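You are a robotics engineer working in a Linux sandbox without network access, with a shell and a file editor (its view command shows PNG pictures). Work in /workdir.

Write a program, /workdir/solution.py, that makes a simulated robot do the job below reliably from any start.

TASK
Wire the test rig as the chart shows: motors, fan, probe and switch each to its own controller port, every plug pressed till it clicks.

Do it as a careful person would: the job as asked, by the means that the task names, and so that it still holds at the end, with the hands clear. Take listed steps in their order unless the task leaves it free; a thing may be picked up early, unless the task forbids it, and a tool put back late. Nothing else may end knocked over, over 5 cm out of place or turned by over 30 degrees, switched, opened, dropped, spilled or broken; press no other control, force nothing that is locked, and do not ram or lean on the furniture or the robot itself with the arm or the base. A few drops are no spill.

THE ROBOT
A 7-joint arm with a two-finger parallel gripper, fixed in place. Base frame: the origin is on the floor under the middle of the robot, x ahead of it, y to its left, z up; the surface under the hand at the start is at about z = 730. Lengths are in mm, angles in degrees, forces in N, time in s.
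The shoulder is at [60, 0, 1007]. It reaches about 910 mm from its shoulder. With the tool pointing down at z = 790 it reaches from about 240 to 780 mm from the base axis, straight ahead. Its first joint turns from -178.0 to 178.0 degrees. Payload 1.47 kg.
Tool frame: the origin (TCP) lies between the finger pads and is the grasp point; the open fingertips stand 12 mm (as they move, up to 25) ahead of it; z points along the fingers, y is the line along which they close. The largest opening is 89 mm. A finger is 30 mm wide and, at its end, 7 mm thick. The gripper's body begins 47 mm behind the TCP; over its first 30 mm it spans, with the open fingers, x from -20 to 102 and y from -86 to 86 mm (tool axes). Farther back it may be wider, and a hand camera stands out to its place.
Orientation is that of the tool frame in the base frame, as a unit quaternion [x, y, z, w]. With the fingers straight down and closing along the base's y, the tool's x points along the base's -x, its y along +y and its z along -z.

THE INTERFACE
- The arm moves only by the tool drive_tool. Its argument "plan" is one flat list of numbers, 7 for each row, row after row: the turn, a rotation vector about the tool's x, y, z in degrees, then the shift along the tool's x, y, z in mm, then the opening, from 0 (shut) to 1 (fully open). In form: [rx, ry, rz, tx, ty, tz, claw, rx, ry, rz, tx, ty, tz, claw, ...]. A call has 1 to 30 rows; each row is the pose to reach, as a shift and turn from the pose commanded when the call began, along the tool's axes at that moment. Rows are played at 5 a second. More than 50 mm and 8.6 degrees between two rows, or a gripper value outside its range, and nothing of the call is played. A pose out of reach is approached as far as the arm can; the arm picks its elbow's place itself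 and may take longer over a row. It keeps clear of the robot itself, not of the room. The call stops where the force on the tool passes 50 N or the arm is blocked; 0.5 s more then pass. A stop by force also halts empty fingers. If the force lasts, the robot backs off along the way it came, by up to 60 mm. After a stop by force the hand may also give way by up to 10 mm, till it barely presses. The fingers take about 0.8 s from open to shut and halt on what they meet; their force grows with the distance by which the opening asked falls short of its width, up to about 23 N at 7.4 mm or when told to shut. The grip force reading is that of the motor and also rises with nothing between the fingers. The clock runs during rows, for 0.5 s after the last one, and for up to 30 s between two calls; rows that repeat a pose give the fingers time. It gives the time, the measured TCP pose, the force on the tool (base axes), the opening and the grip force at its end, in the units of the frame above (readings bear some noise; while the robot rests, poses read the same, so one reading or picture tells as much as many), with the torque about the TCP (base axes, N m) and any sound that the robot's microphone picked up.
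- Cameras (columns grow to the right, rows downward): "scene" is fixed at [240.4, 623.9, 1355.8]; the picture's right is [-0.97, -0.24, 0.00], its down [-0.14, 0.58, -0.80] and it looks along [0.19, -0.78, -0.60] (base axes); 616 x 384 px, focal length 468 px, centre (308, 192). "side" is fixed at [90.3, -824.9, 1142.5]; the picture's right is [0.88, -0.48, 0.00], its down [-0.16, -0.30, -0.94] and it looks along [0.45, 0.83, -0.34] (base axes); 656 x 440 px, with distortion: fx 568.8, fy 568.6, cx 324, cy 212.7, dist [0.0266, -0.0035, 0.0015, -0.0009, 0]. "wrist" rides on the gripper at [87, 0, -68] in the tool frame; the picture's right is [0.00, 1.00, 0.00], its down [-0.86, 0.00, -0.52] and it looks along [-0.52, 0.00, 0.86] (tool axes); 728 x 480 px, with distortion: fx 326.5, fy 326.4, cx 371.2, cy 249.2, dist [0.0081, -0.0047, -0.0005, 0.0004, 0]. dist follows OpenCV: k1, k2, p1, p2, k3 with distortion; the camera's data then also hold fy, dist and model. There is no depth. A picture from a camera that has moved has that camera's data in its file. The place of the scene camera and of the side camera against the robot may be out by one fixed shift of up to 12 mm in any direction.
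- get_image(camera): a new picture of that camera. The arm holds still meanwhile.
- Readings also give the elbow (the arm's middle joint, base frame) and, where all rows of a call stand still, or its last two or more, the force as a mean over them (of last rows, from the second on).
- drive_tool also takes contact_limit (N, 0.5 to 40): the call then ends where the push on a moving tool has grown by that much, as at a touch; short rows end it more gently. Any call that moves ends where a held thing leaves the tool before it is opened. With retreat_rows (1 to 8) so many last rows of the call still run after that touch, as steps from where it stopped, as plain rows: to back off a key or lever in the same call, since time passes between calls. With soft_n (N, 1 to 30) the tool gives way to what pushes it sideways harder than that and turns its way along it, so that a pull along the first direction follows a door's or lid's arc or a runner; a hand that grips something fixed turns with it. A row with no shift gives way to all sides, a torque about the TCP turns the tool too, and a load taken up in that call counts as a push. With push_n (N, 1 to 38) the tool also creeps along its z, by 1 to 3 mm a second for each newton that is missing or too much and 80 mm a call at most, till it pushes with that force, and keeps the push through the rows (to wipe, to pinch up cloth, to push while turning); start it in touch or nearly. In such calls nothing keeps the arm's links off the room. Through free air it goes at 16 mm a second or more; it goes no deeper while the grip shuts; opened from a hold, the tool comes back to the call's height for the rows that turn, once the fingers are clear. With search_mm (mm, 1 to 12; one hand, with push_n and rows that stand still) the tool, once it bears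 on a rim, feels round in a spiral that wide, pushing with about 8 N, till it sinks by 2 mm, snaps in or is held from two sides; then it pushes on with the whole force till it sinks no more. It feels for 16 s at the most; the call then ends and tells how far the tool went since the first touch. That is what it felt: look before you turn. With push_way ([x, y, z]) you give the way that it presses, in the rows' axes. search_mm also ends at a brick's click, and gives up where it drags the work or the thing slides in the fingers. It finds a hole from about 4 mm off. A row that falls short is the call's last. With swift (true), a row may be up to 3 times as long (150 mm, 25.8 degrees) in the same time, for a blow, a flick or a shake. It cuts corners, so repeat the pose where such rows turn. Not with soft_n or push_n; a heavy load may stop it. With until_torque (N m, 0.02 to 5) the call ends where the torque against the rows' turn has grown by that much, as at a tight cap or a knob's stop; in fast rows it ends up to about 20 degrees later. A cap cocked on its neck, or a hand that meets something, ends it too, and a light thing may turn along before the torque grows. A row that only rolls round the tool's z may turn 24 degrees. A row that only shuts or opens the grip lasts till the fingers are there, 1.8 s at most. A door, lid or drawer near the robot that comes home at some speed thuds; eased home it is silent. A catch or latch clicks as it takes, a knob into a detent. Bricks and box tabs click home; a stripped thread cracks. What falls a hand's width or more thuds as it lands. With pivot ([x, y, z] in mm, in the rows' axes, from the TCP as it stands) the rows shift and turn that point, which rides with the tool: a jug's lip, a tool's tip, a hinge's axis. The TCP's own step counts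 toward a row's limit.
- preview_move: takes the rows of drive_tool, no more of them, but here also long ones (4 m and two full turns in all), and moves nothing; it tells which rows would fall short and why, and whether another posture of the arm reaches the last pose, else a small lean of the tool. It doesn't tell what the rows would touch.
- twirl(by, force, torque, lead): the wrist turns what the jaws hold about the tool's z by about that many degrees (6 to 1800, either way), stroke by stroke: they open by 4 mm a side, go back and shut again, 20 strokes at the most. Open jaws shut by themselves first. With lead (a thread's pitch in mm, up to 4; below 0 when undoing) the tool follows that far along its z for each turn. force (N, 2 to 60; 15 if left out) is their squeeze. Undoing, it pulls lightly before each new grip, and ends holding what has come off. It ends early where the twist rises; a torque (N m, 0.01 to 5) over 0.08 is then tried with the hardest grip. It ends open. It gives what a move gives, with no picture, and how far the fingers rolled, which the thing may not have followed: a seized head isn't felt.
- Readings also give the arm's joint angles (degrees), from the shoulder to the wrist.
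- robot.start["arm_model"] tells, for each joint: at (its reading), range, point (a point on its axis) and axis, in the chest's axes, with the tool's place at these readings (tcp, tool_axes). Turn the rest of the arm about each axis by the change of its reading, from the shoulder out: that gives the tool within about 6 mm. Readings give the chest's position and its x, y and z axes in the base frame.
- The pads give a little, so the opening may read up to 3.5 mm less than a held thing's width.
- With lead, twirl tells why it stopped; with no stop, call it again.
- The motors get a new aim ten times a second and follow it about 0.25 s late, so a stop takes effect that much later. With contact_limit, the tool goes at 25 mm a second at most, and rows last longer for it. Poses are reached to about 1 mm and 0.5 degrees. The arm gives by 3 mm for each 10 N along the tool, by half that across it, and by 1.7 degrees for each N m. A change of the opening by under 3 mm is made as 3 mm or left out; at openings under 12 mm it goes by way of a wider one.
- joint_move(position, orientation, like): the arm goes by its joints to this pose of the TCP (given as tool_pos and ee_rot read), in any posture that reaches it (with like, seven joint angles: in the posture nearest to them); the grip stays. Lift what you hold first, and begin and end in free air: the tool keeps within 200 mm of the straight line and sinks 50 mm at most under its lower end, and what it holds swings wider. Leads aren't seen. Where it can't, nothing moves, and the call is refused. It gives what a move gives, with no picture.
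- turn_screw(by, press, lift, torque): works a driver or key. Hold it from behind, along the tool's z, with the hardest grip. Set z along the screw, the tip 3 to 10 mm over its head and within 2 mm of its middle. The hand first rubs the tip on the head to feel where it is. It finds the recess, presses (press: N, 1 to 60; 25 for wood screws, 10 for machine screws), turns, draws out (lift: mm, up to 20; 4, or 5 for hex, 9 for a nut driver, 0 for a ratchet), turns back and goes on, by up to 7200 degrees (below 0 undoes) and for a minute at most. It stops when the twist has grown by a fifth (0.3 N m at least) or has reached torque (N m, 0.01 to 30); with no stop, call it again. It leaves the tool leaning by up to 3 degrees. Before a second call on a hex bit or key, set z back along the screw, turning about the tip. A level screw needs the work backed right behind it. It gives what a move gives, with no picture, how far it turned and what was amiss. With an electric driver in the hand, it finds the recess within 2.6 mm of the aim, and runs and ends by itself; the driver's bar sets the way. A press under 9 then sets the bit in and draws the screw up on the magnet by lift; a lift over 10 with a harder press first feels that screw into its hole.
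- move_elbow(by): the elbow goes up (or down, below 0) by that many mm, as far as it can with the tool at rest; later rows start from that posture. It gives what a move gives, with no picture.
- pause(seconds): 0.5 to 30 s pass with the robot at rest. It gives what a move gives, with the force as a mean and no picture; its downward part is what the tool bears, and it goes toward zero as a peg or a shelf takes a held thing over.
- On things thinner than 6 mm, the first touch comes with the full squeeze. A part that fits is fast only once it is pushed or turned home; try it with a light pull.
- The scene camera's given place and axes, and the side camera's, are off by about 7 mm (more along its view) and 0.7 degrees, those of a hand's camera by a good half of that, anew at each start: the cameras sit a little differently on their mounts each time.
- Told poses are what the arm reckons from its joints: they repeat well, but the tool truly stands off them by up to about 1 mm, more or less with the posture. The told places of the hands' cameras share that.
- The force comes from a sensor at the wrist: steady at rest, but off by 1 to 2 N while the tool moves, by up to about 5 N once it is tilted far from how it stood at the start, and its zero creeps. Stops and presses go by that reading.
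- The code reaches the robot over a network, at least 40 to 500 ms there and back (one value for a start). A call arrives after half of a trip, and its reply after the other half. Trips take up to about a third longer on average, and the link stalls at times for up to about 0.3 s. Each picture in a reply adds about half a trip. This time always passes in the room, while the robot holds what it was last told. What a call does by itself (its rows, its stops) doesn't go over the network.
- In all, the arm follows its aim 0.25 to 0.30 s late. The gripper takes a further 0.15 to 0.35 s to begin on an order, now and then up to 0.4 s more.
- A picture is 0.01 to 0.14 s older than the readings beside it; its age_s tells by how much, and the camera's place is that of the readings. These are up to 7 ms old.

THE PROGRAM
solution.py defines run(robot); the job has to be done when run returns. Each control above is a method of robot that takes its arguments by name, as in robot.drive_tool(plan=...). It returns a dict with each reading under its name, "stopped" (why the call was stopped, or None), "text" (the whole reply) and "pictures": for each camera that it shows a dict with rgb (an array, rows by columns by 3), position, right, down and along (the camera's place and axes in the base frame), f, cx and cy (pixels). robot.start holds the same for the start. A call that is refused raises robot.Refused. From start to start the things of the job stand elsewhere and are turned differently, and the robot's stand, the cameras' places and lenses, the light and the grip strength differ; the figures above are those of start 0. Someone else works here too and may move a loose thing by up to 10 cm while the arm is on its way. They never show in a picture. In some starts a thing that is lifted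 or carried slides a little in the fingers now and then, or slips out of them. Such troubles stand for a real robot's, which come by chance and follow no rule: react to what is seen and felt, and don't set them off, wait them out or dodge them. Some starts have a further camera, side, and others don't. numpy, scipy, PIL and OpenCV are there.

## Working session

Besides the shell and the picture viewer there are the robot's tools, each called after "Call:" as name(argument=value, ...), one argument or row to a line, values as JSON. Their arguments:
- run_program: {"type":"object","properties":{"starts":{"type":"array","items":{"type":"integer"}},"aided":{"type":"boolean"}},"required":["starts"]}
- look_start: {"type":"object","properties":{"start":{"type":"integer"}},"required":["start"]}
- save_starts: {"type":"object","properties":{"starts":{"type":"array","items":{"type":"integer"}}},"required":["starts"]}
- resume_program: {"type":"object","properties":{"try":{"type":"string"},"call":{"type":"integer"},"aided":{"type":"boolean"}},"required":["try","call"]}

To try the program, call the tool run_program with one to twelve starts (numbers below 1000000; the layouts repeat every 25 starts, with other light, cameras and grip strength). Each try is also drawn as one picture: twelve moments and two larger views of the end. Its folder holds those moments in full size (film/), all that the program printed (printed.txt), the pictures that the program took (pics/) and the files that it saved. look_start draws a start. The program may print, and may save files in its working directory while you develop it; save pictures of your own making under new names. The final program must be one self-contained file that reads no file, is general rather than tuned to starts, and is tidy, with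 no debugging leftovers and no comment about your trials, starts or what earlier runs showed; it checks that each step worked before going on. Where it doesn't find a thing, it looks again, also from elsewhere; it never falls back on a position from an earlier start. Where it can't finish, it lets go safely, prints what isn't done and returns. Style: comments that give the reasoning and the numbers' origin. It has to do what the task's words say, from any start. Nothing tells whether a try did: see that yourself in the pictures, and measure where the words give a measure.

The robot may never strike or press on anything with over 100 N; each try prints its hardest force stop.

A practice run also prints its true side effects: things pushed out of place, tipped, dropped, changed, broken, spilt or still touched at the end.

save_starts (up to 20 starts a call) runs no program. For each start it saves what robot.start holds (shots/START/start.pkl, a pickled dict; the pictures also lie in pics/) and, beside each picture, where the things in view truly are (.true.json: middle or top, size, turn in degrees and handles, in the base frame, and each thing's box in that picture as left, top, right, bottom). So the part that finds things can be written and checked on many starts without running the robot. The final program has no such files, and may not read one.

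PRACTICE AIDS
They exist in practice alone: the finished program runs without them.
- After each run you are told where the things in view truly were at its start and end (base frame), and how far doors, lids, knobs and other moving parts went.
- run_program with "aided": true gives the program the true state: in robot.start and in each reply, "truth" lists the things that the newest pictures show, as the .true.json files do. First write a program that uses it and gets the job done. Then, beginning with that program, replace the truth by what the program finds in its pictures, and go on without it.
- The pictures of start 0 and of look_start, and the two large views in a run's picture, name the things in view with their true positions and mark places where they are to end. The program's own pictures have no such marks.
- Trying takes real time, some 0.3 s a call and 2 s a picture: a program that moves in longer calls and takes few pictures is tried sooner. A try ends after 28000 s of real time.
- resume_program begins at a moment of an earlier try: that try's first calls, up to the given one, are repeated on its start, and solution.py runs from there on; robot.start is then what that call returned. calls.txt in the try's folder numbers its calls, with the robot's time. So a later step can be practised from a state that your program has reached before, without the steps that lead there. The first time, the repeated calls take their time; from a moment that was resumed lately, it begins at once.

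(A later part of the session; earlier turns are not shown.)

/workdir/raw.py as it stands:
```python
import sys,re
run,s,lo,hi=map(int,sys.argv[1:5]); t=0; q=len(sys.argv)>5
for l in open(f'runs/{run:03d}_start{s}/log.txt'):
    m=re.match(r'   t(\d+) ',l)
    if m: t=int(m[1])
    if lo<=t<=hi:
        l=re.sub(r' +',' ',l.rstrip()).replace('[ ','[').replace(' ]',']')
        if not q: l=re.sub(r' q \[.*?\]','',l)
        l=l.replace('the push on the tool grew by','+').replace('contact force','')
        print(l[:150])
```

Call:
run_program(
  starts=[77,78,81,83,87,91,94,82,86,89,75,99],
)

```text
start 77: the program ran to its end; ended at 1897 s after 985 calls; force stops 0; side effects: none; picture: runs/027_start77/film.png
truly, at the start (base frame, mm): black motor lead middle [785.0, 299.0, 732.0]; motor lead plug middle [678.0, 336.0, 735.0], turned -98.0 degrees; motor lead plug middle [672.0, 292.0, 735.0], turned -98.0 degrees; red fan lead middle [366.0, 23.0, 732.0]; fan lead plug middle [367.0, 235.0, 735.0], turned 180.0 degrees; fan lead plug middle [365.0, -188.0, 735.0], turned 0.0 degrees; black motor lead middle [485.0, 23.0, 733.0]; motor lead plug middle [443.0, 230.0, 735.0], turned -171.0 degrees; motor lead plug middle [528.0, -184.0, 735.0], turned 12.0 degrees; blue probe lead middle [497.0, 142.0, 732.0]; probe lead plug middle [462.0, 348.0, 735.0], turned -176.0 degrees; probe lead plug middle [503.0, -62.0, 735.0], turned -14.0 degrees; black motor lead middle [752.0, -155.0, 732.0]; motor lead plug middle [652.0, -129.0, 735.0], turned -98.0 degrees; motor lead plug middle [646.0, -172.0, 735.0], turned -98.0 degrees; yellow switch lead middle [473.0, 163.0, 733.0]
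truly, at the end (base frame, mm): black motor lead middle [692.0, 136.0, 804.0]; motor lead plug middle [598.0, 165.0, 778.0], turned -90.0 degrees; motor lead plug middle [720.0, 113.0, 799.0], turned 91.0 degrees; red fan lead middle [679.0, 170.0, 807.0]; fan lead plug middle [598.0, 69.0, 778.0], turned -90.0 degrees; fan lead plug middle [721.0, 169.0, 772.0], turned -90.0 degrees; black motor lead middle [715.0, 181.0, 806.0]; motor lead plug middle [598.0, 101.0, 778.0], turned -90.0 degrees; motor lead plug middle [720.0, 225.0, 800.0], turned -90.0 degrees; blue probe lead middle [718.0, 33.0, 785.0]; probe lead plug middle [721.0, 57.0, 772.0], turned -90.0 degrees; probe lead plug middle [598.0, 5.0, 778.0], turned -90.0 degrees; black motor lead middle [630.0, 32.0, 800.0]; motor lead plug middle [598.0, 133.0, 778.0], turned -91.0 degrees; motor lead plug middle [720.0, 1.0, 799.0], turned 90.0 degrees; yellow switch lead middle [673.0, -62.0, 785.0]
12 ssssssssssss loose 0

start 78: the program ran to its end; ended at 2097 s after 1140 calls; force stops 0; side effects: none; picture: runs/027_start78/film.png
truly, at the start (base frame, mm): black motor lead middle [645.0, 229.0, 732.0]; motor lead plug middle [533.0, 244.0, 735.0], turned -86.0 degrees; motor lead plug middle [536.0, 200.0, 735.0], turned -86.0 degrees; red fan lead middle [288.0, -21.0, 732.0]; fan lead plug middle [287.0, 191.0, 735.0], turned -180.0 degrees; fan lead plug middle [290.0, -232.0, 735.0], turned 0.0 degrees; black motor lead middle [372.0, -76.0, 733.0]; motor lead plug middle [351.0, 134.0, 735.0], turned -163.0 degrees; motor lead plug middle [380.0, -287.0, 735.0], turned 3.0 degrees; blue probe lead middle [417.0, -55.0, 732.0]; probe lead plug middle [410.0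, 156.0, 735.0], turned -178.0 degrees; probe lead plug middle [424.0, -267.0, 735.0], turned 2.0 degrees; black motor lead middle [612.0, -239.0, 732.0]; motor lead plug middle [499.0, -232.0, 735.0], turned -82.0 degrees; motor lead plug middle [505.0, -276.0, 735.0], turned -82.0 degrees; yellow switch lead middle [371.0, 14.0, 734.0]
truly, at the end (base frame, mm): black motor lead middle [579.0, 24.0, 791.0]; motor lead plug middle [498.0, 65.0, 778.0], turned -90.0 degrees; motor lead plug middle [620.0, 13.0, 799.0], turned 90.0 degrees; red fan lead middle [576.0, 66.0, 795.0]; fan lead plug middle [498.0, -31.0, 778.0], turned -90.0 degrees; fan lead plug middle [621.0, 69.0, 772.0], turned -90.0 degrees; black motor lead middle [579.0, 111.0, 791.0]; motor lead plug middle [498.0, 1.0, 778.0], turned -89.0 degrees; motor lead plug middle [620.0, 126.0, 800.0], turned -90.0 degrees; blue probe lead middle [551.0, -76.0, 774.0]; probe lead plug middle [620.0, -43.0, 772.0], turned -90.0 degrees; probe lead plug middle [498.0, -95.0, 778.0], turned -89.0 degrees; black motor lead middle [575.0, -43.0, 794.0]; motor lead plug middle [498.0, 33.0, 778.0], turned -90.0 degrees; motor lead plug middle [620.0, -99.0, 799.0], turned 90.0 degrees; yellow switch lead middle [532.0, -113.0, 774.0]
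12 ssssssssssss loose 0

start 81: the program ran to its end; ended at 2282 s after 1316 calls; force stops 0; side effects: none; picture: runs/027_start81/film.png
truly, at the start (base frame, mm): black motor lead middle [699.0, 249.0, 732.0]; motor lead plug middle [589.0, 277.0, 735.0], turned -93.0 degrees; motor lead plug middle [587.0, 233.0, 735.0], turned -93.0 degrees; red fan lead middle [417.0, 95.0, 733.0]; fan lead plug middle [417.0, 306.0, 735.0], turned 180.0 degrees; fan lead plug middle [413.0, -115.0, 735.0], turned -4.0 degrees; black motor lead middle [422.0, 4.0, 734.0]; motor lead plug middle [428.0, 214.0, 738.0], turned 175.0 degrees; motor lead plug middle [436.0, -207.0, 735.0], turned 6.0 degrees; blue probe lead middle [516.0, -30.0, 732.0]; probe lead plug middle [505.0, 181.0, 735.0], turned -177.0 degrees; probe lead plug middle [527.0, -242.0, 735.0], turned 3.0 degrees; black motor lead middle [772.0, -282.0, 732.0]; motor lead plug middle [684.0, -212.0, 735.0], turned -117.0 degrees; motor lead plug middle [664.0, -251.0, 735.0], turned -117.0 degrees; yellow switch lead middle [432.0, 84.0, 733.0]
truly, at the end (base frame, mm): black motor lead middle [694.0, 85.0, 803.0]; motor lead plug middle [598.0, 115.0, 777.0], turned -90.0 degrees; motor lead plug middle [720.0, 63.0, 799.0], turned 90.0 degrees; red fan lead middle [717.0, 35.0, 816.0]; fan lead plug middle [720.0, 119.0, 772.0], turned -90.0 degrees; fan lead plug middle [598.0, 19.0, 778.0], turned -90.0 degrees; black motor lead middle [650.0, 93.0, 796.0]; motor lead plug middle [720.0, 175.0, 799.0], turned -90.0 degrees; motor lead plug middle [598.0, 51.0, 778.0], turned -91.0 degrees; blue probe lead middle [661.0, -29.0, 783.0]; probe lead plug middle [720.0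, 7.0, 772.0], turned -89.0 degrees; probe lead plug middle [598.0, -45.0, 778.0], turned -89.0 degrees; black motor lead middle [641.0, -32.0, 813.0]; motor lead plug middle [598.0, 83.0, 778.0], turned -91.0 degrees; motor lead plug middle [720.0, -49.0, 799.0], turned -90.0 degrees; yellow switch lead middle [628.0, -61.0, 776.0]
12 ssssssssssss loose 0

start 83: the program ran to its end; ended at 2217 s after 1181 calls; force stops 0; side effects: none; picture: runs/027_start83/film.png
truly, at the start (base frame, mm): black motor lead middle [652.0, 151.0, 732.0]; motor lead plug middle [541.0, 175.0, 735.0], turned -91.0 degrees; motor lead plug middle [540.0, 131.0, 735.0], turned -91.0 degrees; red fan lead middle [357.0, -174.0, 734.0]; fan lead plug middle [414.0, 3.0, 738.0], turned 131.0 degrees; fan lead plug middle [376.0, -377.0, 735.0], turned 1.0 degrees; black motor lead middle [310.0, -7.0, 733.0]; motor lead plug middle [294.0, 203.0, 735.0], turned -178.0 degrees; motor lead plug middle [302.0, -215.0, 735.0], turned -13.0 degrees; blue probe lead middle [413.0, -24.0, 732.0]; probe lead plug middle [414.0, 187.0, 735.0], turned 180.0 degrees; probe lead plug middle [412.0, -236.0, 735.0], turned 0.0 degrees; black motor lead middle [636.0, -338.0, 732.0]; motor lead plug middle [523.0, -326.0, 735.0], turned -84.0 degrees; motor lead plug middle [528.0, -370.0, 735.0], turned -84.0 degrees; yellow switch lead middle [355.0, -128.0, 733.0]
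truly, at the end (base frame, mm): black motor lead middle [581.0, -35.0, 797.0]; motor lead plug middle [498.0, 15.0, 778.0], turned -90.0 degrees; motor lead plug middle [621.0, -37.0, 800.0], turned 90.0 degrees; red fan lead middle [577.0, 14.0, 788.0]; fan lead plug middle [499.0, -81.0, 778.0], turned -90.0 degrees; fan lead plug middle [620.0, 19.0, 772.0], turned -90.0 degrees; black motor lead middle [613.0, -26.0, 802.0]; motor lead plug middle [621.0, 75.0, 800.0], turned -90.0 degrees; motor lead plug middle [499.0, -50.0, 778.0], turned -91.0 degrees; blue probe lead middle [610.0, -168.0, 809.0]; probe lead plug middle [620.0, -93.0, 772.0], turned -90.0 degrees; probe lead plug middle [498.0, -145.0, 778.0], turned -90.0 degrees; black motor lead middle [586.0, -94.0, 797.0]; motor lead plug middle [498.0, -18.0, 778.0], turned -90.0 degrees; motor lead plug middle [620.0, -149.0, 799.0], turned 90.0 degrees; yellow switch lead middle [621.0, -128.0, 808.0]
12 ssssssssssss loose 0

start 87: the program ran to its end; ended at 1794 s after 1053 calls; force stops 0; side effects: none; picture: runs/027_start87/film.png
truly, at the start (base frame, mm): black motor lead middle [744.0, 236.0, 732.0]; motor lead plug middle [641.0, 279.0, 735.0], turned -107.0 degrees; motor lead plug middle [629.0, 237.0, 735.0], turned -107.0 degrees; red fan lead middle [367.0, -41.0, 733.0]; fan lead plug middle [416.0, 152.0, 735.0], turned 145.0 degrees; fan lead plug middle [379.0, -248.0, 735.0], turned 3.0 degrees; black motor lead middle [351.0, 84.0, 733.0]; motor lead plug middle [338.0, 295.0, 736.0], turned -175.0 degrees; motor lead plug middle [347.0, -126.0, 735.0], turned -6.0 degrees; blue probe lead middle [468.0, 29.0, 732.0]; probe lead plug middle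 [478.0, 241.0, 735.0], turned 177.0 degrees; probe lead plug middle [458.0, -182.0, 735.0], turned -3.0 degrees; black motor lead middle [681.0, -227.0, 732.0]; motor lead plug middle [583.0, -170.0, 735.0], turned -109.0 degrees; motor lead plug middle [569.0, -212.0, 735.0], turned -109.0 degrees; yellow switch lead middle [440.0, -24.0, 732.0]
truly, at the end (base frame, mm): black motor lead middle [628.0, 66.0, 807.0]; motor lead plug middle [548.0, 115.0, 777.0], turned -90.0 degrees; motor lead plug middle [670.0, 63.0, 800.0], turned 89.0 degrees; red fan lead middle [630.0, 116.0, 785.0]; fan lead plug middle [548.0, 19.0, 778.0], turned -90.0 degrees; fan lead plug middle [670.0, 119.0, 772.0], turned -90.0 degrees; black motor lead middle [660.0, 78.0, 812.0]; motor lead plug middle [670.0, 175.0, 799.0], turned -90.0 degrees; motor lead plug middle [548.0, 51.0, 778.0], turned -90.0 degrees; blue probe lead middle [604.0, -23.0, 771.0]; probe lead plug middle [670.0, 7.0, 772.0], turned -90.0 degrees; probe lead plug middle [548.0, -45.0, 778.0], turned -89.0 degrees; black motor lead middle [646.0, 26.0, 808.0]; motor lead plug middle [548.0, 83.0, 778.0], turned -90.0 degrees; motor lead plug middle [670.0, -49.0, 799.0], turned 90.0 degrees; yellow switch lead middle [673.0, -31.0, 800.0]
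12 ssssssssssss loose 0

start 91: the program ran to its end; ended at 2557 s after 1338 calls; force stops 1, the hardest at 50 N; side effects: none; picture: runs/027_start91/film.png
truly, at the start (base frame, mm): black motor lead middle [627.0, 244.0, 732.0]; motor lead plug middle [530.0, 280.0, 735.0], turned -118.0 degrees; motor lead plug middle [510.0, 241.0, 735.0], turned -118.0 degrees; red fan lead middle [241.0, -39.0, 732.0]; fan lead plug middle [221.0, 171.0, 735.0], turned -175.0 degrees; fan lead plug middle [261.0, -250.0, 735.0], turned 5.0 degrees; black motor lead middle [304.0, 92.0, 733.0]; motor lead plug middle [249.0, 295.0, 735.0], turned -167.0 degrees; motor lead plug middle [374.0, -107.0, 735.0], turned 22.0 degrees; blue probe lead middle [335.0, -21.0, 733.0]; probe lead plug middle [363.0, 188.0, 735.0], turned 172.0 degrees; probe lead plug middle [301.0, -229.0, 735.0], turned -9.0 degrees; black motor lead middle [596.0, -194.0, 738.0]; motor lead plug middle [497.0, -177.0, 735.0], turned -58.0 degrees; motor lead plug middle [520.0, -215.0, 735.0], turned -58.0 degrees; yellow switch lead middle [316.0, -39.0, 733.0]
truly, at the end (base frame, mm): black motor lead middle [527.0, 60.0, 815.0]; motor lead plug middle [448.0, 114.0, 779.0], turned -88.0 degrees; motor lead plug middle [570.0, 63.0, 800.0], turned 90.0 degrees; red fan lead middle [557.0, 55.0, 780.0]; fan lead plug middle [448.0, 19.0, 778.0], turned -90.0 degrees; fan lead plug middle [571.0, 119.0, 772.0], turned -90.0 degrees; black motor lead middle [566.0, 83.0, 816.0]; motor lead plug middle [570.0, 175.0, 799.0], turned -90.0 degrees; motor lead plug middle [448.0, 51.0, 778.0], turned -91.0 degrees; blue probe lead middle [490.0, -48.0, 792.0];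 probe lead plug middle [570.0, 8.0, 772.0], turned 90.0 degrees; probe lead plug middle [448.0, -45.0, 778.0], turned -89.0 degrees; black motor lead middle [520.0, -4.0, 792.0]; motor lead plug middle [448.0, 82.0, 779.0], turned -90.0 degrees; motor lead plug middle [570.0, -48.0, 800.0], turned 91.0 degrees; yellow switch lead middle [565.0, -18.0, 793.0]
12 ssssssssssss loose 0

start 94: the program ran to its end; ended at 1911 s after 967 calls; force stops 0; side effects: none; picture: runs/027_start94/film.png
truly, at the start (base frame, mm): black motor lead middle [607.0, 162.0, 732.0]; motor lead plug middle [496.0, 187.0, 735.0], turned -91.0 degrees; motor lead plug middle [495.0, 143.0, 735.0], turned -91.0 degrees; red fan lead middle [274.0, -66.0, 732.0]; fan lead plug middle [267.0, 146.0, 735.0], turned -178.0 degrees; fan lead plug middle [281.0, -277.0, 735.0], turned 2.0 degrees; black motor lead middle [299.0, -123.0, 732.0]; motor lead plug middle [300.0, 88.0, 735.0], turned 180.0 degrees; motor lead plug middle [298.0, -335.0, 735.0], turned 0.0 degrees; blue probe lead middle [403.0, -108.0, 735.0]; probe lead plug middle [476.0, 83.0, 747.0], turned 147.0 degrees; probe lead plug middle [389.0, -317.0, 735.0], turned 6.0 degrees; black motor lead middle [590.0, -341.0, 732.0]; motor lead plug middle [483.0, -305.0, 735.0], turned -97.0 degrees; motor lead plug middle [478.0, -349.0, 735.0], turned -97.0 degrees; yellow switch lead middle [397.0, 8.0, 733.0]
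truly, at the end (base frame, mm): black motor lead middle [580.0, -25.0, 791.0]; motor lead plug middle [498.0, 15.0, 778.0], turned -90.0 degrees; motor lead plug middle [620.0, -37.0, 799.0], turned 90.0 degrees; red fan lead middle [580.0, 20.0, 784.0]; fan lead plug middle [498.0, -81.0, 778.0], turned -89.0 degrees; fan lead plug middle [621.0, 19.0, 772.0], turned -90.0 degrees; black motor lead middle [583.0, 57.0, 793.0]; motor lead plug middle [498.0, -49.0, 778.0], turned -90.0 degrees; motor lead plug middle [621.0, 75.0, 800.0], turned -90.0 degrees; blue probe lead middle [562.0, -141.0, 780.0]; probe lead plug middle [620.0, -93.0, 771.0], turned -90.0 degrees; probe lead plug middle [498.0, -145.0, 778.0], turned -89.0 degrees; black motor lead middle [582.0, -93.0, 796.0]; motor lead plug middle [498.0, -17.0, 777.0], turned -90.0 degrees; motor lead plug middle [620.0, -149.0, 799.0], turned 90.0 degrees; yellow switch lead middle [571.0, -211.0, 783.0]
12 ssssssssssss loose 0

start 82: the program ran to its end; ended at 1728 s after 993 calls; force stops 0; side effects: none; picture: runs/027_start82/film.png
truly, at the start (base frame, mm): black motor lead middle [647.0, 229.0, 732.0]; motor lead plug middle [536.0, 253.0, 735.0], turned -91.0 degrees; motor lead plug middle [535.0, 209.0, 735.0], turned -91.0 degrees; red fan lead middle [330.0, 35.0, 732.0]; fan lead plug middle [327.0, 246.0, 735.0], turned -179.0 degrees; fan lead plug middle [333.0, -177.0, 735.0], turned 1.0 degrees; black motor lead middle [421.0, -121.0, 733.0]; motor lead plug middle [373.0, 85.0, 735.0], turned -166.0 degrees; motor lead plug middle [477.0, -324.0, 735.0], turned 16.0 degrees; blue probe lead middle [444.0, -82.0, 732.0]; probe lead plug middle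 [460.0, 129.0, 735.0], turned 180.0 degrees; probe lead plug middle [415.0, -291.0, 735.0], turned -5.0 degrees; black motor lead middle [659.0, -227.0, 732.0]; motor lead plug middle [544.0, -245.0, 735.0], turned -62.0 degrees; motor lead plug middle [565.0, -284.0, 735.0], turned -62.0 degrees; yellow switch lead middle [445.0, -68.0, 733.0]
truly, at the end (base frame, mm): black motor lead middle [626.0, 14.0, 795.0]; motor lead plug middle [548.0, 65.0, 778.0], turned -90.0 degrees; motor lead plug middle [670.0, 13.0, 799.0], turned 90.0 degrees; red fan lead middle [663.0, -17.0, 789.0]; fan lead plug middle [671.0, 69.0, 772.0], turned -90.0 degrees; fan lead plug middle [548.0, -31.0, 778.0], turned -90.0 degrees; black motor lead middle [618.0, 100.0, 796.0]; motor lead plug middle [548.0, 1.0, 778.0], turned -90.0 degrees; motor lead plug middle [670.0, 125.0, 799.0], turned -89.0 degrees; blue probe lead middle [606.0, -74.0, 777.0]; probe lead plug middle [671.0, -43.0, 772.0], turned -90.0 degrees; probe lead plug middle [548.0, -95.0, 778.0], turned -89.0 degrees; black motor lead middle [630.0, -45.0, 795.0]; motor lead plug middle [548.0, 33.0, 778.0], turned -90.0 degrees; motor lead plug middle [670.0, -99.0, 799.0], turned 90.0 degrees; yellow switch lead middle [617.0, -161.0, 784.0]
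12 ssssssssssss loose 0

start 86: the program ran to its end; ended at 1673 s after 983 calls; force stops 0; side effects: none; picture: runs/027_start86/film.png
truly, at the start (base frame, mm): black motor lead middle [572.0, 252.0, 732.0]; motor lead plug middle [469.0, 300.0, 735.0], turned -103.0 degrees; motor lead plug middle [459.0, 257.0, 735.0], turned -103.0 degrees; red fan lead middle [353.0, -65.0, 732.0]; fan lead plug middle [344.0, 147.0, 735.0], turned -175.0 degrees; fan lead plug middle [357.0, -276.0, 735.0], turned 1.0 degrees; black motor lead middle [304.0, 66.0, 732.0]; motor lead plug middle [287.0, 278.0, 735.0], turned -175.0 degrees; motor lead plug middle [327.0, -145.0, 735.0], turned 8.0 degrees; blue probe lead middle [420.0, 19.0, 732.0]; probe lead plug middle [420.0, 231.0, 735.0], turned -180.0 degrees; probe lead plug middle [420.0, -192.0, 735.0], turned 0.0 degrees; black motor lead middle [706.0, -201.0, 732.0]; motor lead plug middle [603.0, -168.0, 735.0], turned -95.0 degrees; motor lead plug middle [599.0, -211.0, 735.0], turned -95.0 degrees; yellow switch lead middle [329.0, -19.0, 735.0]
truly, at the end (base frame, mm): black motor lead middle [574.0, 61.0, 797.0]; motor lead plug middle [498.0, 115.0, 777.0], turned -90.0 degrees; motor lead plug middle [621.0, 63.0, 800.0], turned 90.0 degrees; red fan lead middle [582.0, 118.0, 786.0]; fan lead plug middle [498.0, 19.0, 778.0], turned -90.0 degrees; fan lead plug middle [620.0, 119.0, 772.0], turned -90.0 degrees; black motor lead middle [619.0, 93.0, 815.0]; motor lead plug middle [620.0, 175.0, 799.0], turned -90.0 degrees; motor lead plug middle [498.0, 51.0, 777.0], turned -90.0 degrees; blue probe lead middle [554.0, -26.0, 775.0]; probe lead plug middle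 [621.0, 7.0, 772.0], turned -90.0 degrees; probe lead plug middle [498.0, -45.0, 778.0], turned -88.0 degrees; black motor lead middle [622.0, 37.0, 811.0]; motor lead plug middle [498.0, 83.0, 777.0], turned -90.0 degrees; motor lead plug middle [620.0, -49.0, 799.0], turned -89.0 degrees; yellow switch lead middle [532.0, -58.0, 780.0]
12 ssssssssssss loose 0

start 89: the program ran to its end; ended at 2084 s after 1125 calls; force stops 0; side effects: none; picture: runs/027_start89/film.png
truly, at the start (base frame, mm): black motor lead middle [565.0, 190.0, 732.0]; motor lead plug middle [452.0, 194.0, 735.0], turned -81.0 degrees; motor lead plug middle [459.0, 150.0, 735.0], turned -81.0 degrees; red fan lead middle [268.0, -127.0, 732.0]; fan lead plug middle [271.0, 85.0, 735.0], turned 179.0 degrees; fan lead plug middle [265.0, -338.0, 735.0], turned -1.0 degrees; black motor lead middle [289.0, -117.0, 735.0]; motor lead plug middle [375.0, 50.0, 735.0], turned 126.0 degrees; motor lead plug middle [316.0, -316.0, 735.0], turned 24.0 degrees; blue probe lead middle [401.0, -133.0, 732.0]; probe lead plug middle [415.0, 78.0, 735.0], turned 176.0 degrees; probe lead plug middle [387.0, -344.0, 735.0], turned -4.0 degrees; black motor lead middle [582.0, -348.0, 732.0]; motor lead plug middle [480.0, -297.0, 735.0], turned -105.0 degrees; motor lead plug middle [469.0, -340.0, 735.0], turned -105.0 degrees; yellow switch lead middle [311.0, -70.0, 735.0]
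truly, at the end (base frame, mm): black motor lead middle [584.0, -40.0, 802.0]; motor lead plug middle [498.0, 15.0, 778.0], turned -90.0 degrees; motor lead plug middle [620.0, -37.0, 799.0], turned 90.0 degrees; red fan lead middle [562.0, -21.0, 781.0]; fan lead plug middle [498.0, -81.0, 778.0], turned -90.0 degrees; fan lead plug middle [620.0, 19.0, 772.0], turned -90.0 degrees; black motor lead middle [573.0, 62.0, 801.0]; motor lead plug middle [498.0, -49.0, 778.0], turned -90.0 degrees; motor lead plug middle [620.0, 75.0, 799.0], turned -90.0 degrees; blue probe lead middle [551.0, -128.0, 775.0]; probe lead plug middle [620.0, -93.0, 771.0], turned -90.0 degrees; probe lead plug middle [498.0, -145.0, 778.0], turned -89.0 degrees; black motor lead middle [585.0, -79.0, 800.0]; motor lead plug middle [498.0, -17.0, 778.0], turned -90.0 degrees; motor lead plug middle [620.0, -148.0, 800.0], turned 89.0 degrees; yellow switch lead middle [557.0, -170.0, 778.0]
12 ssssssssssss loose 0

start 75: the program ran to its end; ended at 1667 s after 941 calls; force stops 0; side effects: none; picture: runs/027_start75/film.png
truly, at the start (base frame, mm): black motor lead middle [600.0, 149.0, 732.0]; motor lead plug middle [503.0, 202.0, 735.0], turned -115.0 degrees; motor lead plug middle [485.0, 162.0, 735.0], turned -115.0 degrees; red fan lead middle [331.0, -7.0, 734.0]; fan lead plug middle [372.0, 200.0, 735.0], turned 169.0 degrees; fan lead plug middle [290.0, -213.0, 735.0], turned -10.0 degrees; black motor lead middle [355.0, -151.0, 733.0]; motor lead plug middle [311.0, 55.0, 735.0], turned -169.0 degrees; motor lead plug middle [401.0, -357.0, 735.0], turned 12.0 degrees; blue probe lead middle [425.0, -45.0, 732.0]; probe lead plug middle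 [427.0, 166.0, 735.0], turned 180.0 degrees; probe lead plug middle [424.0, -257.0, 735.0], turned 0.0 degrees; black motor lead middle [614.0, -358.0, 732.0]; motor lead plug middle [512.0, -310.0, 735.0], turned -104.0 degrees; motor lead plug middle [501.0, -353.0, 735.0], turned -104.0 degrees; yellow switch lead middle [339.0, -120.0, 732.0]
truly, at the end (base frame, mm): black motor lead middle [583.0, -19.0, 786.0]; motor lead plug middle [498.0, 15.0, 778.0], turned -90.0 degrees; motor lead plug middle [620.0, -37.0, 799.0], turned 90.0 degrees; red fan lead middle [614.0, -65.0, 818.0]; fan lead plug middle [620.0, 19.0, 772.0], turned -90.0 degrees; fan lead plug middle [498.0, -81.0, 778.0], turned -90.0 degrees; black motor lead middle [580.0, 60.0, 796.0]; motor lead plug middle [498.0, -49.0, 778.0], turned -90.0 degrees; motor lead plug middle [620.0, 75.0, 799.0], turned -90.0 degrees; blue probe lead middle [611.0, -167.0, 788.0]; probe lead plug middle [621.0, -93.0, 772.0], turned -90.0 degrees; probe lead plug middle [498.0, -145.0, 778.0], turned -90.0 degrees; black motor lead middle [574.0, -101.0, 804.0]; motor lead plug middle [498.0, -17.0, 777.0], turned -90.0 degrees; motor lead plug middle [620.0, -149.0, 799.0], turned 90.0 degrees; yellow switch lead middle [618.0, -140.0, 823.0]
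12 ssssssssssss loose 0

start 99: the program ran to its end; ended at 1821 s after 1042 calls; force stops 0; side effects: none; picture: runs/027_start99/film.png
truly, at the start (base frame, mm): black motor lead middle [588.0, 247.0, 732.0]; motor lead plug middle [480.0, 281.0, 735.0], turned -96.0 degrees; motor lead plug middle [475.0, 237.0, 735.0], turned -96.0 degrees; red fan lead middle [238.0, -26.0, 732.0]; fan lead plug middle [216.0, 184.0, 735.0], turned -174.0 degrees; fan lead plug middle [260.0, -236.0, 735.0], turned 6.0 degrees; black motor lead middle [295.0, -64.0, 732.0]; motor lead plug middle [256.0, 144.0, 735.0], turned -170.0 degrees; motor lead plug middle [333.0, -272.0, 735.0], turned 10.0 degrees; blue probe lead middle [373.0, -47.0, 732.0]; probe lead plug middle [359.0, 164.0, 735.0], turned -176.0 degrees; probe lead plug middle [387.0, -258.0, 735.0], turned 4.0 degrees; black motor lead middle [595.0, -182.0, 732.0]; motor lead plug middle [480.0, -186.0, 735.0], turned -71.0 degrees; motor lead plug middle [494.0, -227.0, 735.0], turned -71.0 degrees; yellow switch lead middle [321.0, -2.0, 733.0]
truly, at the end (base frame, mm): black motor lead middle [529.0, 73.0, 791.0]; motor lead plug middle [448.0, 115.0, 778.0], turned -90.0 degrees; motor lead plug middle [570.0, 63.0, 799.0], turned 90.0 degrees; red fan lead middle [531.0, 123.0, 788.0]; fan lead plug middle [449.0, 19.0, 778.0], turned -90.0 degrees; fan lead plug middle [570.0, 119.0, 772.0], turned -90.0 degrees; black motor lead middle [519.0, 150.0, 799.0]; motor lead plug middle [448.0, 51.0, 778.0], turned -90.0 degrees; motor lead plug middle [570.0, 175.0, 800.0], turned -90.0 degrees; blue probe lead middle [556.0, -67.0, 789.0]; probe lead plug middle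 [570.0, 7.0, 771.0], turned -90.0 degrees; probe lead plug middle [449.0, -45.0, 778.0], turned -90.0 degrees; black motor lead middle [532.0, 6.0, 797.0]; motor lead plug middle [448.0, 83.0, 777.0], turned -90.0 degrees; motor lead plug middle [570.0, -49.0, 799.0], turned 90.0 degrees; yellow switch lead middle [552.0, -95.0, 791.0]
12 ssssssssssss loose 0
```

```bash
cd /workdir; cp -r src src_v6; for s in 77 78 81 83 87 91; do echo "== $s"; python ev.py 27 $s | sed 's/ PICK / P /g; s/ p[0-9]* P [a-z]* y[-0-9]*\( d[-0-9]*\)\?\( r[-0-9]*\)\? \[[-0-9 ]*\] \(port\|dev\) | OK/ ok/g; s/np.float64//g'; done
```

```text
== 77
46 p11 UNWEAVE blue [(-2.3), (-0.4)] | 60 p14 LAY blu y-104 d1 r2 [-95 -147 4] -> -91 [-75 -165 5] | EXTRUDER | 129 ok | 245 ok | END | 363 ok | 476 ok | HEIGHT | 594 p72 LAY blu y-87 r1 [-76 -170 4] -> -101 [-128 -192 5] | 642 ok | 754 p89 LAY blu y124 r1 [-119 212 4] -> 127 [-185 168 5] | 811 ok | COOLING | 933 ok | 1043 ok | GANTRY | 1163 p130 LAY bla y172 d-1 [54 -214 4] -> 100 [-128 102 5] | 1256 ok | 1366 p152 LAY bla y-93 d16 r76 [-60 -245 9] -> -114 [-126 -242 5] | 1387 p154 w10.1 | 1429 p157 P bla y-97 d13 r85 [-130 -243 8] dev | 1460 p159  BED gap 0.2 force 18 open 10.1 -> 10.1 | OK | BED | 1550 p169 LAY bla y172 d-1 r1 [74 206 4] -> -100 [-128 -162 5] | 1648 ok | 1760 p191 P bla y-96 r49 [-126 -180 7] dev | 1797 p193  BED gap 0.5 force 30 open 10.1 -> 10.1 |  WIPE [-11. 0.] | OK | SEEN 0 12
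== 78
HEIGHT | 57 ok | 159 p26 LAY blu y115 d4 [-106 191 4] -> -128 [-185 -318 5] | 233 ok | 333 p40 UNWEAVE black [(-9.0), (-8.8), (-8.8)] | 347 p43 LAY bla y104 d4 [-141 149 5] -> 60 [-86 153 5] | EXTRUDER | 417 ok | 521 ok | HOOKED [597. 130. 812.7] [-0.3 0.5 1.6] | HOOKED [601.3 128.2 809.] [0.3 -1.8 3.] | HOOKED [600.7 128.2 808.] [0.1 -0.6 2.2] | END | 763 ok | 879 p89 LAY yel y128 d3 [-118 237 4] -> -127 [-185 -293 5] | 957 ok | COOLING | 1073 p106 P red y91 d-7 [-211 205 4] port | 1104 p108  BED gap 0.1 force 22 open 13.9 -> 13.9 | 1124 p109  BED gap 0.5 force 19 open 13.9 -> 13.9 | 1143 p110  BED gap 0.3 force 19 open 13.9 -> 13.9 | OK | 1226 ok | GANTRY | 1341 p132 LAY bla y-172 [1 -216 3] -> 100 [-128 102 5] | 1429 ok | 1531 p154 LAY bla y-107 d7 r1 [-83 -218 4] -> -127 [-185 -193 5] | 1589 p159 P bla y-114 d1 r19 [-190 -192 5] dev | 1623 p161  BED gap 0.3 force 27 open 14.4 -> 13.9 | OK | BED | 1716 p171 LAY bla y-176 d1 r2 [38 214 3] -> -100 [-128 -162 5] | 1811 ok | 1918 p193 LAY bla y-113 d10 r1 [-111 -167 5] -> -127 [-185 -168 5] | 1974 p198 P bla y-118 d1 r22 [-188 -166 6] dev | 2011 p200  BED gap 0.2 force 24 open 13.9 -> 13.9 | OK | SEEN 0 12
== 81
HEIGHT | 52 ok | 155 p26 LAY blu y122 [-121 174 4] -> -128 [-185 -318 5] | 228 ok | 324 p40 UNWEAVE black [(-7.1), (-7.0), (-4.5)] | 338 p43 LAY bla y86 d4 r-1 [-177 179 5] -> 101 [-225 192 5] | END | 400 ok | 504 p65 P yel y134 d2 [-194 224 4] dev | 521 p67 !! something lies under fingers beside yellow | 538 p70 P yel y134 d3 [-194 224 4] dev | 555 p72 !! something lies under fingers beside yellow | 572 p75 LAY yel y134 d2 [-194 224 4] -> -127 [-185 -293 5] | 642 ok | COOLING | 749 p92 P red y-94 d1 r1 [-184 -155 4] port | 777 p95 !! arm met something on its way | 811 p103 P red y-98 r2 [-176 -148 4] port |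 843 p106 !! arm met something on its way | 906 p121 P red y-114 d9 [-151 -105 4] port | 932 p123  BED gap 0.7 force 16 open 13.9 -> 13.9 | OK | 1016 ok | EXTRUDER | 1122 ok | 1235 ok | GANTRY | 1340 p169 LAY bla y152 r2 [86 -247 4] -> 100 [-128 102 5] | 1431 ok | 1534 p191 DRAW bla y95 r-18 [-61 103 6] 90 11 70 | 1570 p194 LAY bla y101 d-1 r-21 [-77 101 6] along 6 op 30 -> -128 [-185 -193 5] | 1636 p199 P bla y-125 [-185 -191 4] dev | 1838 p203  insertion False (1.2, 1.3) 2 | 1855 p203 !! black did not go in | 1872 p206 P bla y-77 d23 r22 [-160 -161 8] dev | 1904 p208  BED gap -0.1 force 12 open 13.9 -> 13.9 | OK | BED | 1990 p218 LAY bla y177 d1 r1 [-10 197 3] along 0 op 24 -> -100 [-128 -162 5] | 2078 ok | 2176 p240 P bla y-106 d9 [-109 -165 5] dev | 2204 p242  BED gap 0.4 force 21 open 13.9 -> 13.9 | OK | SEEN 0 12
== 83
46 p11 UNWEAVE yellow [(-8.4), (-5.4), (-2.4)] | 60 p14 LAY yel y-105 d1 [-172 -269 4] -> -76 [-82 -286 5] | 118 p21 UNWEAVE red [(-6.5), (-5.8), (-3.5)] | 133 p24 LAY red y41 d5 r2 [-84 67 8] -> 113 [-231 100 5] | HEIGHT | 206 p34 LAY blu y-90 d2 r-2 [-86 -170 5] -> -113 [-186 -217 5] | 256 ok | 369 p51 P blu y103 r4 [-93 202 5] dev | 401 p54 !! fingers did not shut on blue's sides | 420 ok | END | 533 ok | 641 ok | EXTRUDER | 764 ok | 875 ok | COOLING | 996 ok | 1108 ok | GANTRY | 1265 p141 LAY bla y-174 d1 r-1 [25 -261 4] -> 100 [-128 102 5] | 1358 ok | 1470 p163 LAY bla y-106 d12 r-1 [-70 -230 5] -> -127 [-185 -193 5] | 1531 p168 P bla y-112 d2 r17 [-192 -194 7] dev | 1570 p170  BED gap 0.6 force 19 open 14.0 -> 14.0 | OK | BED | 1807 p180 LAY bla y179 d1 r2 [42 195 5] along 0 op 24 -> -100 [-128 -162 5] | 1905 ok | 2028 p202 LAY bla y-115 d12 r1 [-110 -167 5] -> -127 [-185 -168 5] | 2087 p207 P bla y-117 d1 r21 [-187 -168 7] dev | 2126 p209  BED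 gap 0.7 force 18 open 14.0 -> 14.0 | OK | SEEN 0 12
== 87
HEIGHT | 55 p14 P blu y-92 r-1 [-90 -217 4] port | 70 p16 !! something lies under fingers beside blue | 84 p19 P blu y-92 d1 [-90 -217 4] port | 98 p21 !! something lies under fingers beside blue | 112 p24 LAY blu y-92 d1 r-1 [-90 -217 4] -> -88 [-70 -317 5] | 157 ok | 250 p41 LAY blu y106 d3 r1 [-92 141 4] along -12 op 24 -> -122 [-165 -343 5] | 320 ok | END | 423 ok | 507 p67 SEEN 0 aaaaaddl 3 | 520 ok | 610 p79 UNWEAVE black [(-9.1), (-9.1), (-9.0)] | 623 p82 LAY bla y-96 d4 [-200 -160 4] -> -66 [-120 -164 5] | COOLING | 687 ok | 789 ok | EXTRUDER | 891 ok | 1018 ok | GANTRY | 1117 p140 LAY bla y161 d-3 [35 -205 4] -> 100 [-128 102 5] | 1201 ok | 1309 p164 P bla y-126 d18 r27 [-150 -207 9] dev | 1329 p166 !! fingers did not shut on black's sides | 1344 p169 P bla y-127 d15 r16 [-155 -207 7] dev | 1373 p171  BED gap 0.3 force 20 open 14.4 -> 14.0 | OK | BED | 1458 p181 LAY bla y163 d1 r2 [81 200 4] along 0 op 24 -> -100 [-128 -162 5] | 1550 ok | 1646 p203 LAY bla y-120 d6 r11 [-105 -151 5] -> -127 [-185 -168 5] | 1697 ok | SEEN 0 12
== 91
43 p11 UNWEAVE blue [(-5.7), (-2.4), (-0.2)] | 57 p14 LAY blu y-99 r-1 [-147 -264 4] -> -83 [-81 -282 5] | END | 129 ok | 237 p36 P yel y-145 d5 r-10 [-135 -280 6] dev | 265 p38  BED gap 0.8 force 12 open 14.0 -> 14.0 | OK | EXTRUDER | 364 p48 P bla y-70 r-2 [-73 -141 4] port | 390 p50 !! something lies under fingers beside black | 406 p53 P bla y-70 r-1 [-73 -141 4] port | 432 p55 !! something lies under fingers beside black | 448 p58 LAY bla y-70 [-73 -142 4] along -12 op 24 -> -108 [-147 -167 5] | 501 ok | 695 ok | HEIGHT | 806 ok | 916 p99 LAY blu y110 d1 r2 [-94 156 4] -> -122 [-165 -343 5] | 992 p104 P blu y-122 [-165 -341 4] dev | 1057 p108  insertion False (-0.3, 0) 0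 | 1078 p108 !! blue did not go in | 1100 p111 P blu y-164 r-48 [-159 -338 7] dev | 1141 p113  BED gap 0.1 force 34 open 10.1 -> 10.1 |  WIPE [-11. 0.] | OK | COOLING | 1247 p123 LAY red y95 r1 [-227 135 4] -> 75 [-132 242 5] | 1301 p128 LAY red y75 d1 [-131 242 4] -> 135 [-124 244 5] | 1352 ok | 1460 ok | GANTRY | 1576 p157 LAY bla y-148 [49 -212 4] -> 100 [-128 102 5] | 1669 p167 LAY bla y125 d2 [-131 99 4] -> 129 [-185 143 5] | 1721 ok | 1829 p184 LAY bla y-171 d17 r-15 [-104 -176 8] -> -128 [-185 -193 5] | 1849 p186 w14.8 | 1888 p189 P bla y-138 d21 r-1 [-183 -187 7] dev | 1917 p191  BED gap 0.5 force 11 open 14.0 -> 14.0 | OK | BED | 2036 p201 LAY bla y152 d-2 r2 [61 205 3] -> -100 [-128 -162 5] | 2130 p211 LAY bla y68 d2 r1 [-99 192 4] -> 105 [-168 217 5] | 2183 p216 P bla y95 d1 r1 [-169 217 4] port | FORCE STOP | OK | 2312 p228 LAY bla y-90 d-5 r2 [-98 -111 5] -> -127 [-185 -168 5] | 2371 ok | SEEN 0 12
```

View /workdir/runs/027_start91/film.png

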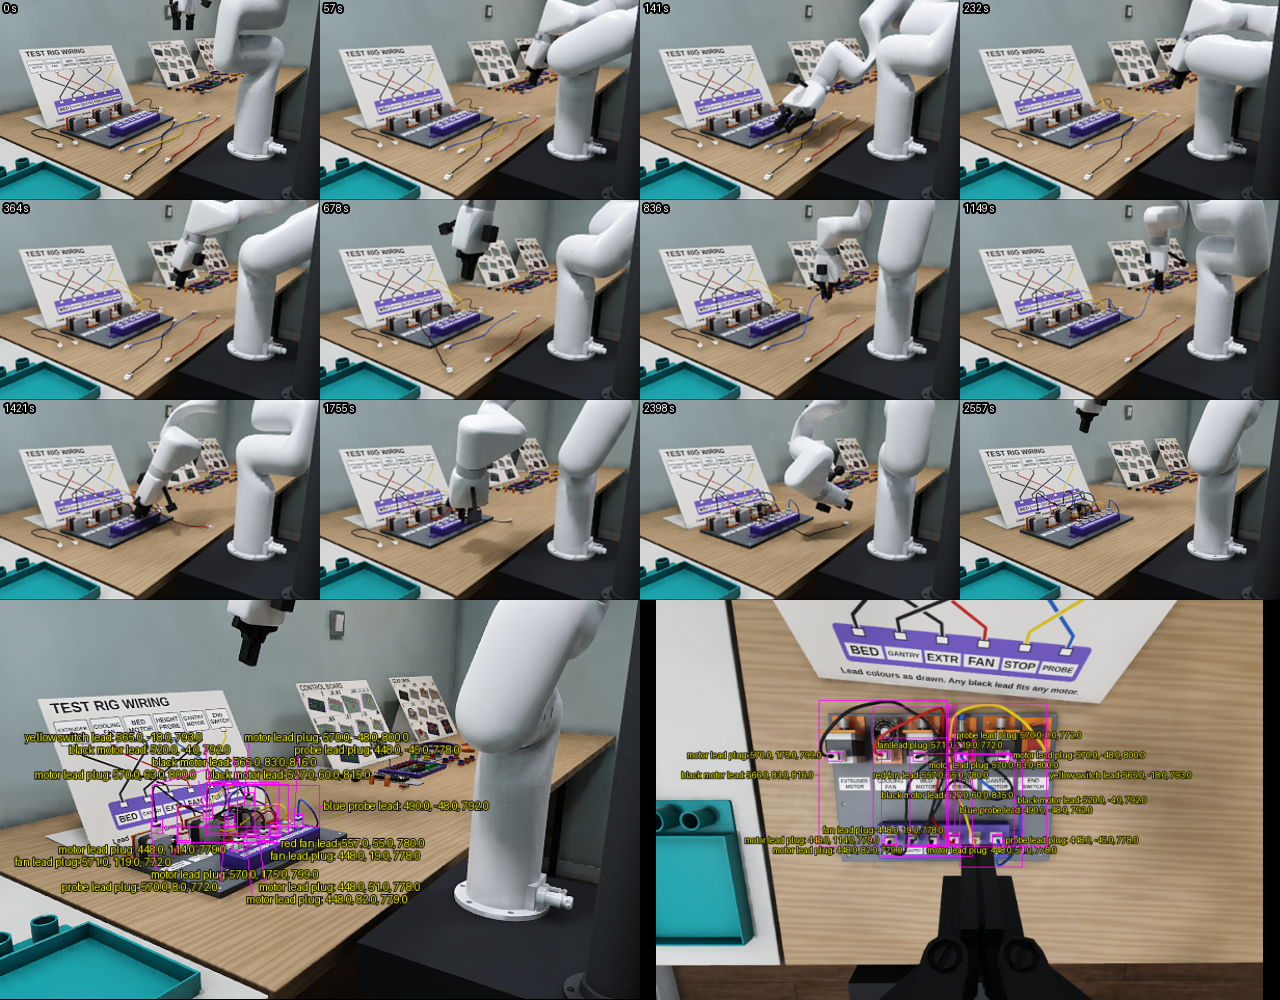

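```bash
cd /workdir; python raw.py 27 91 2183 2262 q | grep -v press | head -60; echo; python raw.py 27 81 749 785 q | head -50
```

```text
 t2183 [257.2 244. 892.2] F [0.7 -0.1 -0.4] op 0.0 q [103 -52 -47 163 -60 58 78]
PIC 216
 INSPECT <black [279.3 253. 734.5] y95 d1 r1 s0.96> [-169. 217.1 4.5] 3 moved [-1.1 -0.1 -0.5]
PICK <black [279.3 253. 734.5] y95 d1 r1 s0.96> [-169. 217.1 4.5] (0, 80, 40)
 t2187 [257.2 244. 892.3] F [0.7 -0.1 -0.3] op 30.0 q [103 -52 -47 163 -60 58 78]
travel 4 18
 t2189 [257.6 244.2 1113.1] F [1. -0.2 0.3] op 30.0 q [98 -50 -22 133 -33 85 60]
 t2192 [375.5 345.1 992.9] F [0.9 0. -0.1] op 30.0 q [-9 -10 59 120 -5 60 -6]
 t2195 [280.9 232.3 1085.8] F [0.6 -0.2 -0.3] op 30.0 q [-115 69 140 160 19 47 -70]
refused [-102.4 39.9 112.1 170.2 57. 30. -134.2]
 t2198 [287.3 257.6 985.3] F [0.7 -0.4 0.1] op 30.0 q [-102 63 118 166 21 33 -89]
 t2201 [281.8 231.7 866.1] F [0.7 -0.1 0.] op 30.0 q [-104 95 69 168 -68 41 -51]
PIC 217
 refind <blue [278.9 252.9 734.4] y98 d0 r4 s0.79> [-0.1 0.4 -0.1]
 t2205 [282.3 232.9 814.9] F [0.8 -0.4 0.] op 30.0 q [-101 95 59 164 -74 39 -57]
 t2208 [281.7 232.7 773.5] F [0.9 -0.3 0.] op 30.0 q [-98 95 51 160 -77 37 -61]
PIC 218
 refind <black [279.1 252.8 734.5] y95 d1 r-0 s1.00> [-0.2 -0.2 0.1]
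 t2210 [280.6 231.9 761.9] F [0.5 0.1 -0.2] op 30.0 q [-99 95 48 160 -82 34 -59]
 t2212 [281.3 232.1 755.1] F [0.6 -0.5 0.4] op 30.0 q [-98 96 46 159 -83 33 -60] stopped in row 7: the force on the tool changed by
 t2214 [281.2 232.1 755.1] F [0.8 -0.3 0.2] op 30.0 q [-98 96 46 159 -83 33 -60]
 t2216 [281.2 232. 756.1] F [0.7 -0.3 0.1] op 14.0 q [-98 96 47 159 -83 33 -60]
 grip early -0.5 high 0.0 roll 0 open 14.0
PIC 219
 band 0.1 0.97
 t2218 [281.8 232.6 800.7] F [0.9 -0.3 -0.6] op 14.0 q [-100 93 55 164 -78 35 -56]
 t2220 [281.1 232.2 800.9] F [0.7 -0.3 -0.2] op 14.0 q [-90 77 57 167 -59 18 -68]
 t2222 [293. 222.8 815.5] F [0.6 -0.2 -0.3] op 14.0 q [-84 58 88 165 -64 29 -32]
 t2224 [306.2 212.3 827.] F [0.9 -0.1 -0.1] op 14.0 q [-70 43 106 154 -53 53 -17]
 t2226 [322.3 199.8 837.3] F [0.7 0.3 -0.2] op 14.0 q [-36 15 88 138 -36 69 -20]
 t2228 [374.4 157.3 873.3] F [0.9 0.2 -0.5] op 14.0 q [-74 34 118 150 -64 69 -52]
 t2230 [427.7 116.4 874.] F [0.8 -0.1 -0.5] op 14.0 q [-93 52 112 157 -87 53 -100]
 t2232 [427.8 115.2 843.4] F [0.9 -0.1 -0.1] op 14.0 q [-90 49 104 158 -94 50 -95]
 t2234 [427.4 114.9 812.9] F [0.8 -0.1 0.] op 14.0 q [-84 47 96 157 -101 48 -90]
 t2236 [427.3 114.9 812.] F [0.9 0. 0.1] op 14.0 q [-84 47 96 157 -102 48 -89]
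PIC 220
 band -0.1 0.93
 rig offset [0.82, -0.44, -0.34] 223 334
 t2237 [428.9 112.9 807.5] F [0.7 0. -0.1] op 14.0 q [-83 47 94 157 -102 47 -89]
 t2239 [427.8 112.3 808.6] F [0.8 -0.1 -0.2] op 14.0 q [-84 47 95 157 -102 47 -89]
 t2240 [429.2 112. 807.5] F [0.8 -0.1 -0.2] op 14.0 q [-84 47 94 157 -103 47 -88]
 t2242 [428. 112.3 805.8] F [0.9 0. 0.] op 14.0 q [-83 47 94 157 -103 47 -89]
 t2243 [428. 112.3 805.6] F [0.6 -0.4 2.4] op 14.0 q [-83 47 94 157 -104 47 -88]
 t2244 [428.3 112.2 805.8] F [-1.8 -0.5 8.] op 14.0 q [-83 47 94 157 -103 47 -88]
 touch (0, 3.2) depth -0.6 push 7.9
 t2245 [428.5 112.2 805.9] F [-0.5 0.8 3.] op 14.0 q [-83 47 94 157 -103 47 -89]
 t2247 [429.2 111.1 806.8] F [0.8 -0.1 -0.2] op 14.0 q [-83 47 94 157 -102 47 -89]
 t2248 [427.6 113. 808.] F [0.8 -0.2 -0.2] op 14.0 q [-84 47 94 157 -103 47 -89]
 t2249 [429.2 115.6 807.8] F [0.8 -0.1 -0.3] op 14.0 q [-83 47 94 157 -103 47 -88]
 t2250 [429.1 115.6 807.8] F [0.8 -0.1 -0.4] op 14.0 q [-83 47 94 157 -103 47 -88]
 t2252 [428.1 115.1 806.1] F [0.2 0. 1.2] op 14.0 q [-83 47 94 157 -103 47 -88]
 t2253 [428.3 115.5 805.6] F [-1.1 1. 2.7] op 14.0 q [-82 46 94 157 -103 47 -88]
 t2254 [428.1 115.1 804.8] F [-3.6 -1.8 5.4] op 14.0 q [-82 47 93 157 -104 47 -88]
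 touch (-0.3, 0) depth 0.4 push 5.3
 t2256 [428.5 115.6 804.1] F [-4.3 -1.3 8.5] op 14.0 q [-82 46 93 157 -104 47 -87]
 t2257 [429.5 115.7 803.2] F [-3.3 -1.7 11.] op 14.0 q [-81 46 93 156 -104 47 -87]
 t2258 [430.4 115.4 802.4] F [-1.4 -1.7 14.] op 14.0 q [-81 46 92 156 -104 47 -87]
 t2260 [430.3 115.3 802.2] F [-0.6 -1.8 15.8] op 14.0 q [-81 46 92 156 -105 47 -87]
 t2261 [430.2 115.5 801.8] F [0.3 -1.4 19.3] op 14.0 q [-81 46 92 156 -105 47 -87]

 t749 [388.5 -116. 892.2] F [-0.3 -0.1 -0.1] op 0.0 q [35 -53 -60 159 -60 49 30]
PIC 92
 INSPECT <red [413.4 -119.9 734.3] y-94 d1 r1 s0.92> [-184.7 -155. 4.3] 3 moved [0.6 0.3 -0.4]
PICK <red [413.4 -119.9 734.3] y-94 d1 r1 s0.92> [-184.7 -155. 4.3] (0, -16, 40)
 t752 [388.1 -116.2 892.1] F [-0.4 -0.1 0.1] op 29.9 q [35 -54 -60 159 -60 49 30]
travel 1 37
 t756 [414.7 -99.3 865.6] F [-0.4 0.3 0.3] op 29.9 q [35 9 -20 140 -57 74 148]
PIC 93
 refind <red [412.8 -120.2 734.4] y-94 d1 r1 s0.89> [0.3 -0.6 0.1]
 t759 [414.3 -100.4 815.9] F [-0.4 0.2 0.2] op 29.9 q [34 17 -20 140 -59 67 153]
 t762 [413.8 -98.9 773.5] F [-0.2 0.5 0.4] op 29.9 q [33 25 -19 138 -59 62 158]
PIC 94
 refind <red [414. -120.7 734.2] y-100 d-0 r4 s0.37> [0.4 1.2 -0.2]
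 refind <red [412.6 -120.5 734.6] y-94 d3 r1 s1.00> [0.4 -0.2 0.2]
 t763 [413.8 -99.9 761.3] F [-0.3 0.7 0.4] op 29.9 q [33 28 -19 137 -59 61 159]
 t765 [414.2 -100.1 755.1] F [-0.2 0.9 1.2] op 29.9 q [32 29 -19 136 -59 61 159] stopped in row 7: the force on the tool changed by
 t766 [414.1 -100.3 755.1] F [0.2 0.7 0.7] op 29.9 q [32 29 -19 136 -59 61 159]
 t772 [413.9 -100.1 755.4] F [-0.6 0.5 1.9] op 13.6 q [32 29 -19 136 -59 61 159]
 grip early -0.5 high 0.0 roll 0 open 13.6
PIC 95
 band 0.8 0.99
 t774 [414.1 -100. 800.4] F [-1.1 0.2 0.3] op 13.6 q [33 20 -19 139 -58 65 155]
 t775 [413.8 -100.7 800.6] F [-0.8 0.5 0.7] op 13.9 q [57 26 -43 140 -50 58 150]
 t777 [423.5 -92.9 809.8] F [-0.9 -1. -0.5] op 13.6 q [48 8 -45 144 -46 48 134] the held thing left the tool; the commanded pose i
TROUBLE the arm met something on its way
 t778 [423.2 -92.6 801.6] F [-0.4 0. 0.1] op 13.9 q [48 10 -45 144 -46 46 135] stopped in row 2: the force on the tool changed by
 t780 [423.2 -92.6 801.6] F [-0.4 0.2 0.1] op 23.2 q [48 10 -45 144 -46 46 135]
 t783 [423.3 -91.9 860.3] F [-0.3 0.3 0.1] op 23.2 q [49 -2 -44 142 -48 59 132]
 t785 [423.3 -92. 860.2] F [-0.5 0.3 0.1] op 0.0 q [49 -2 -44 142 -48 59 132]
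travel 1 23
```

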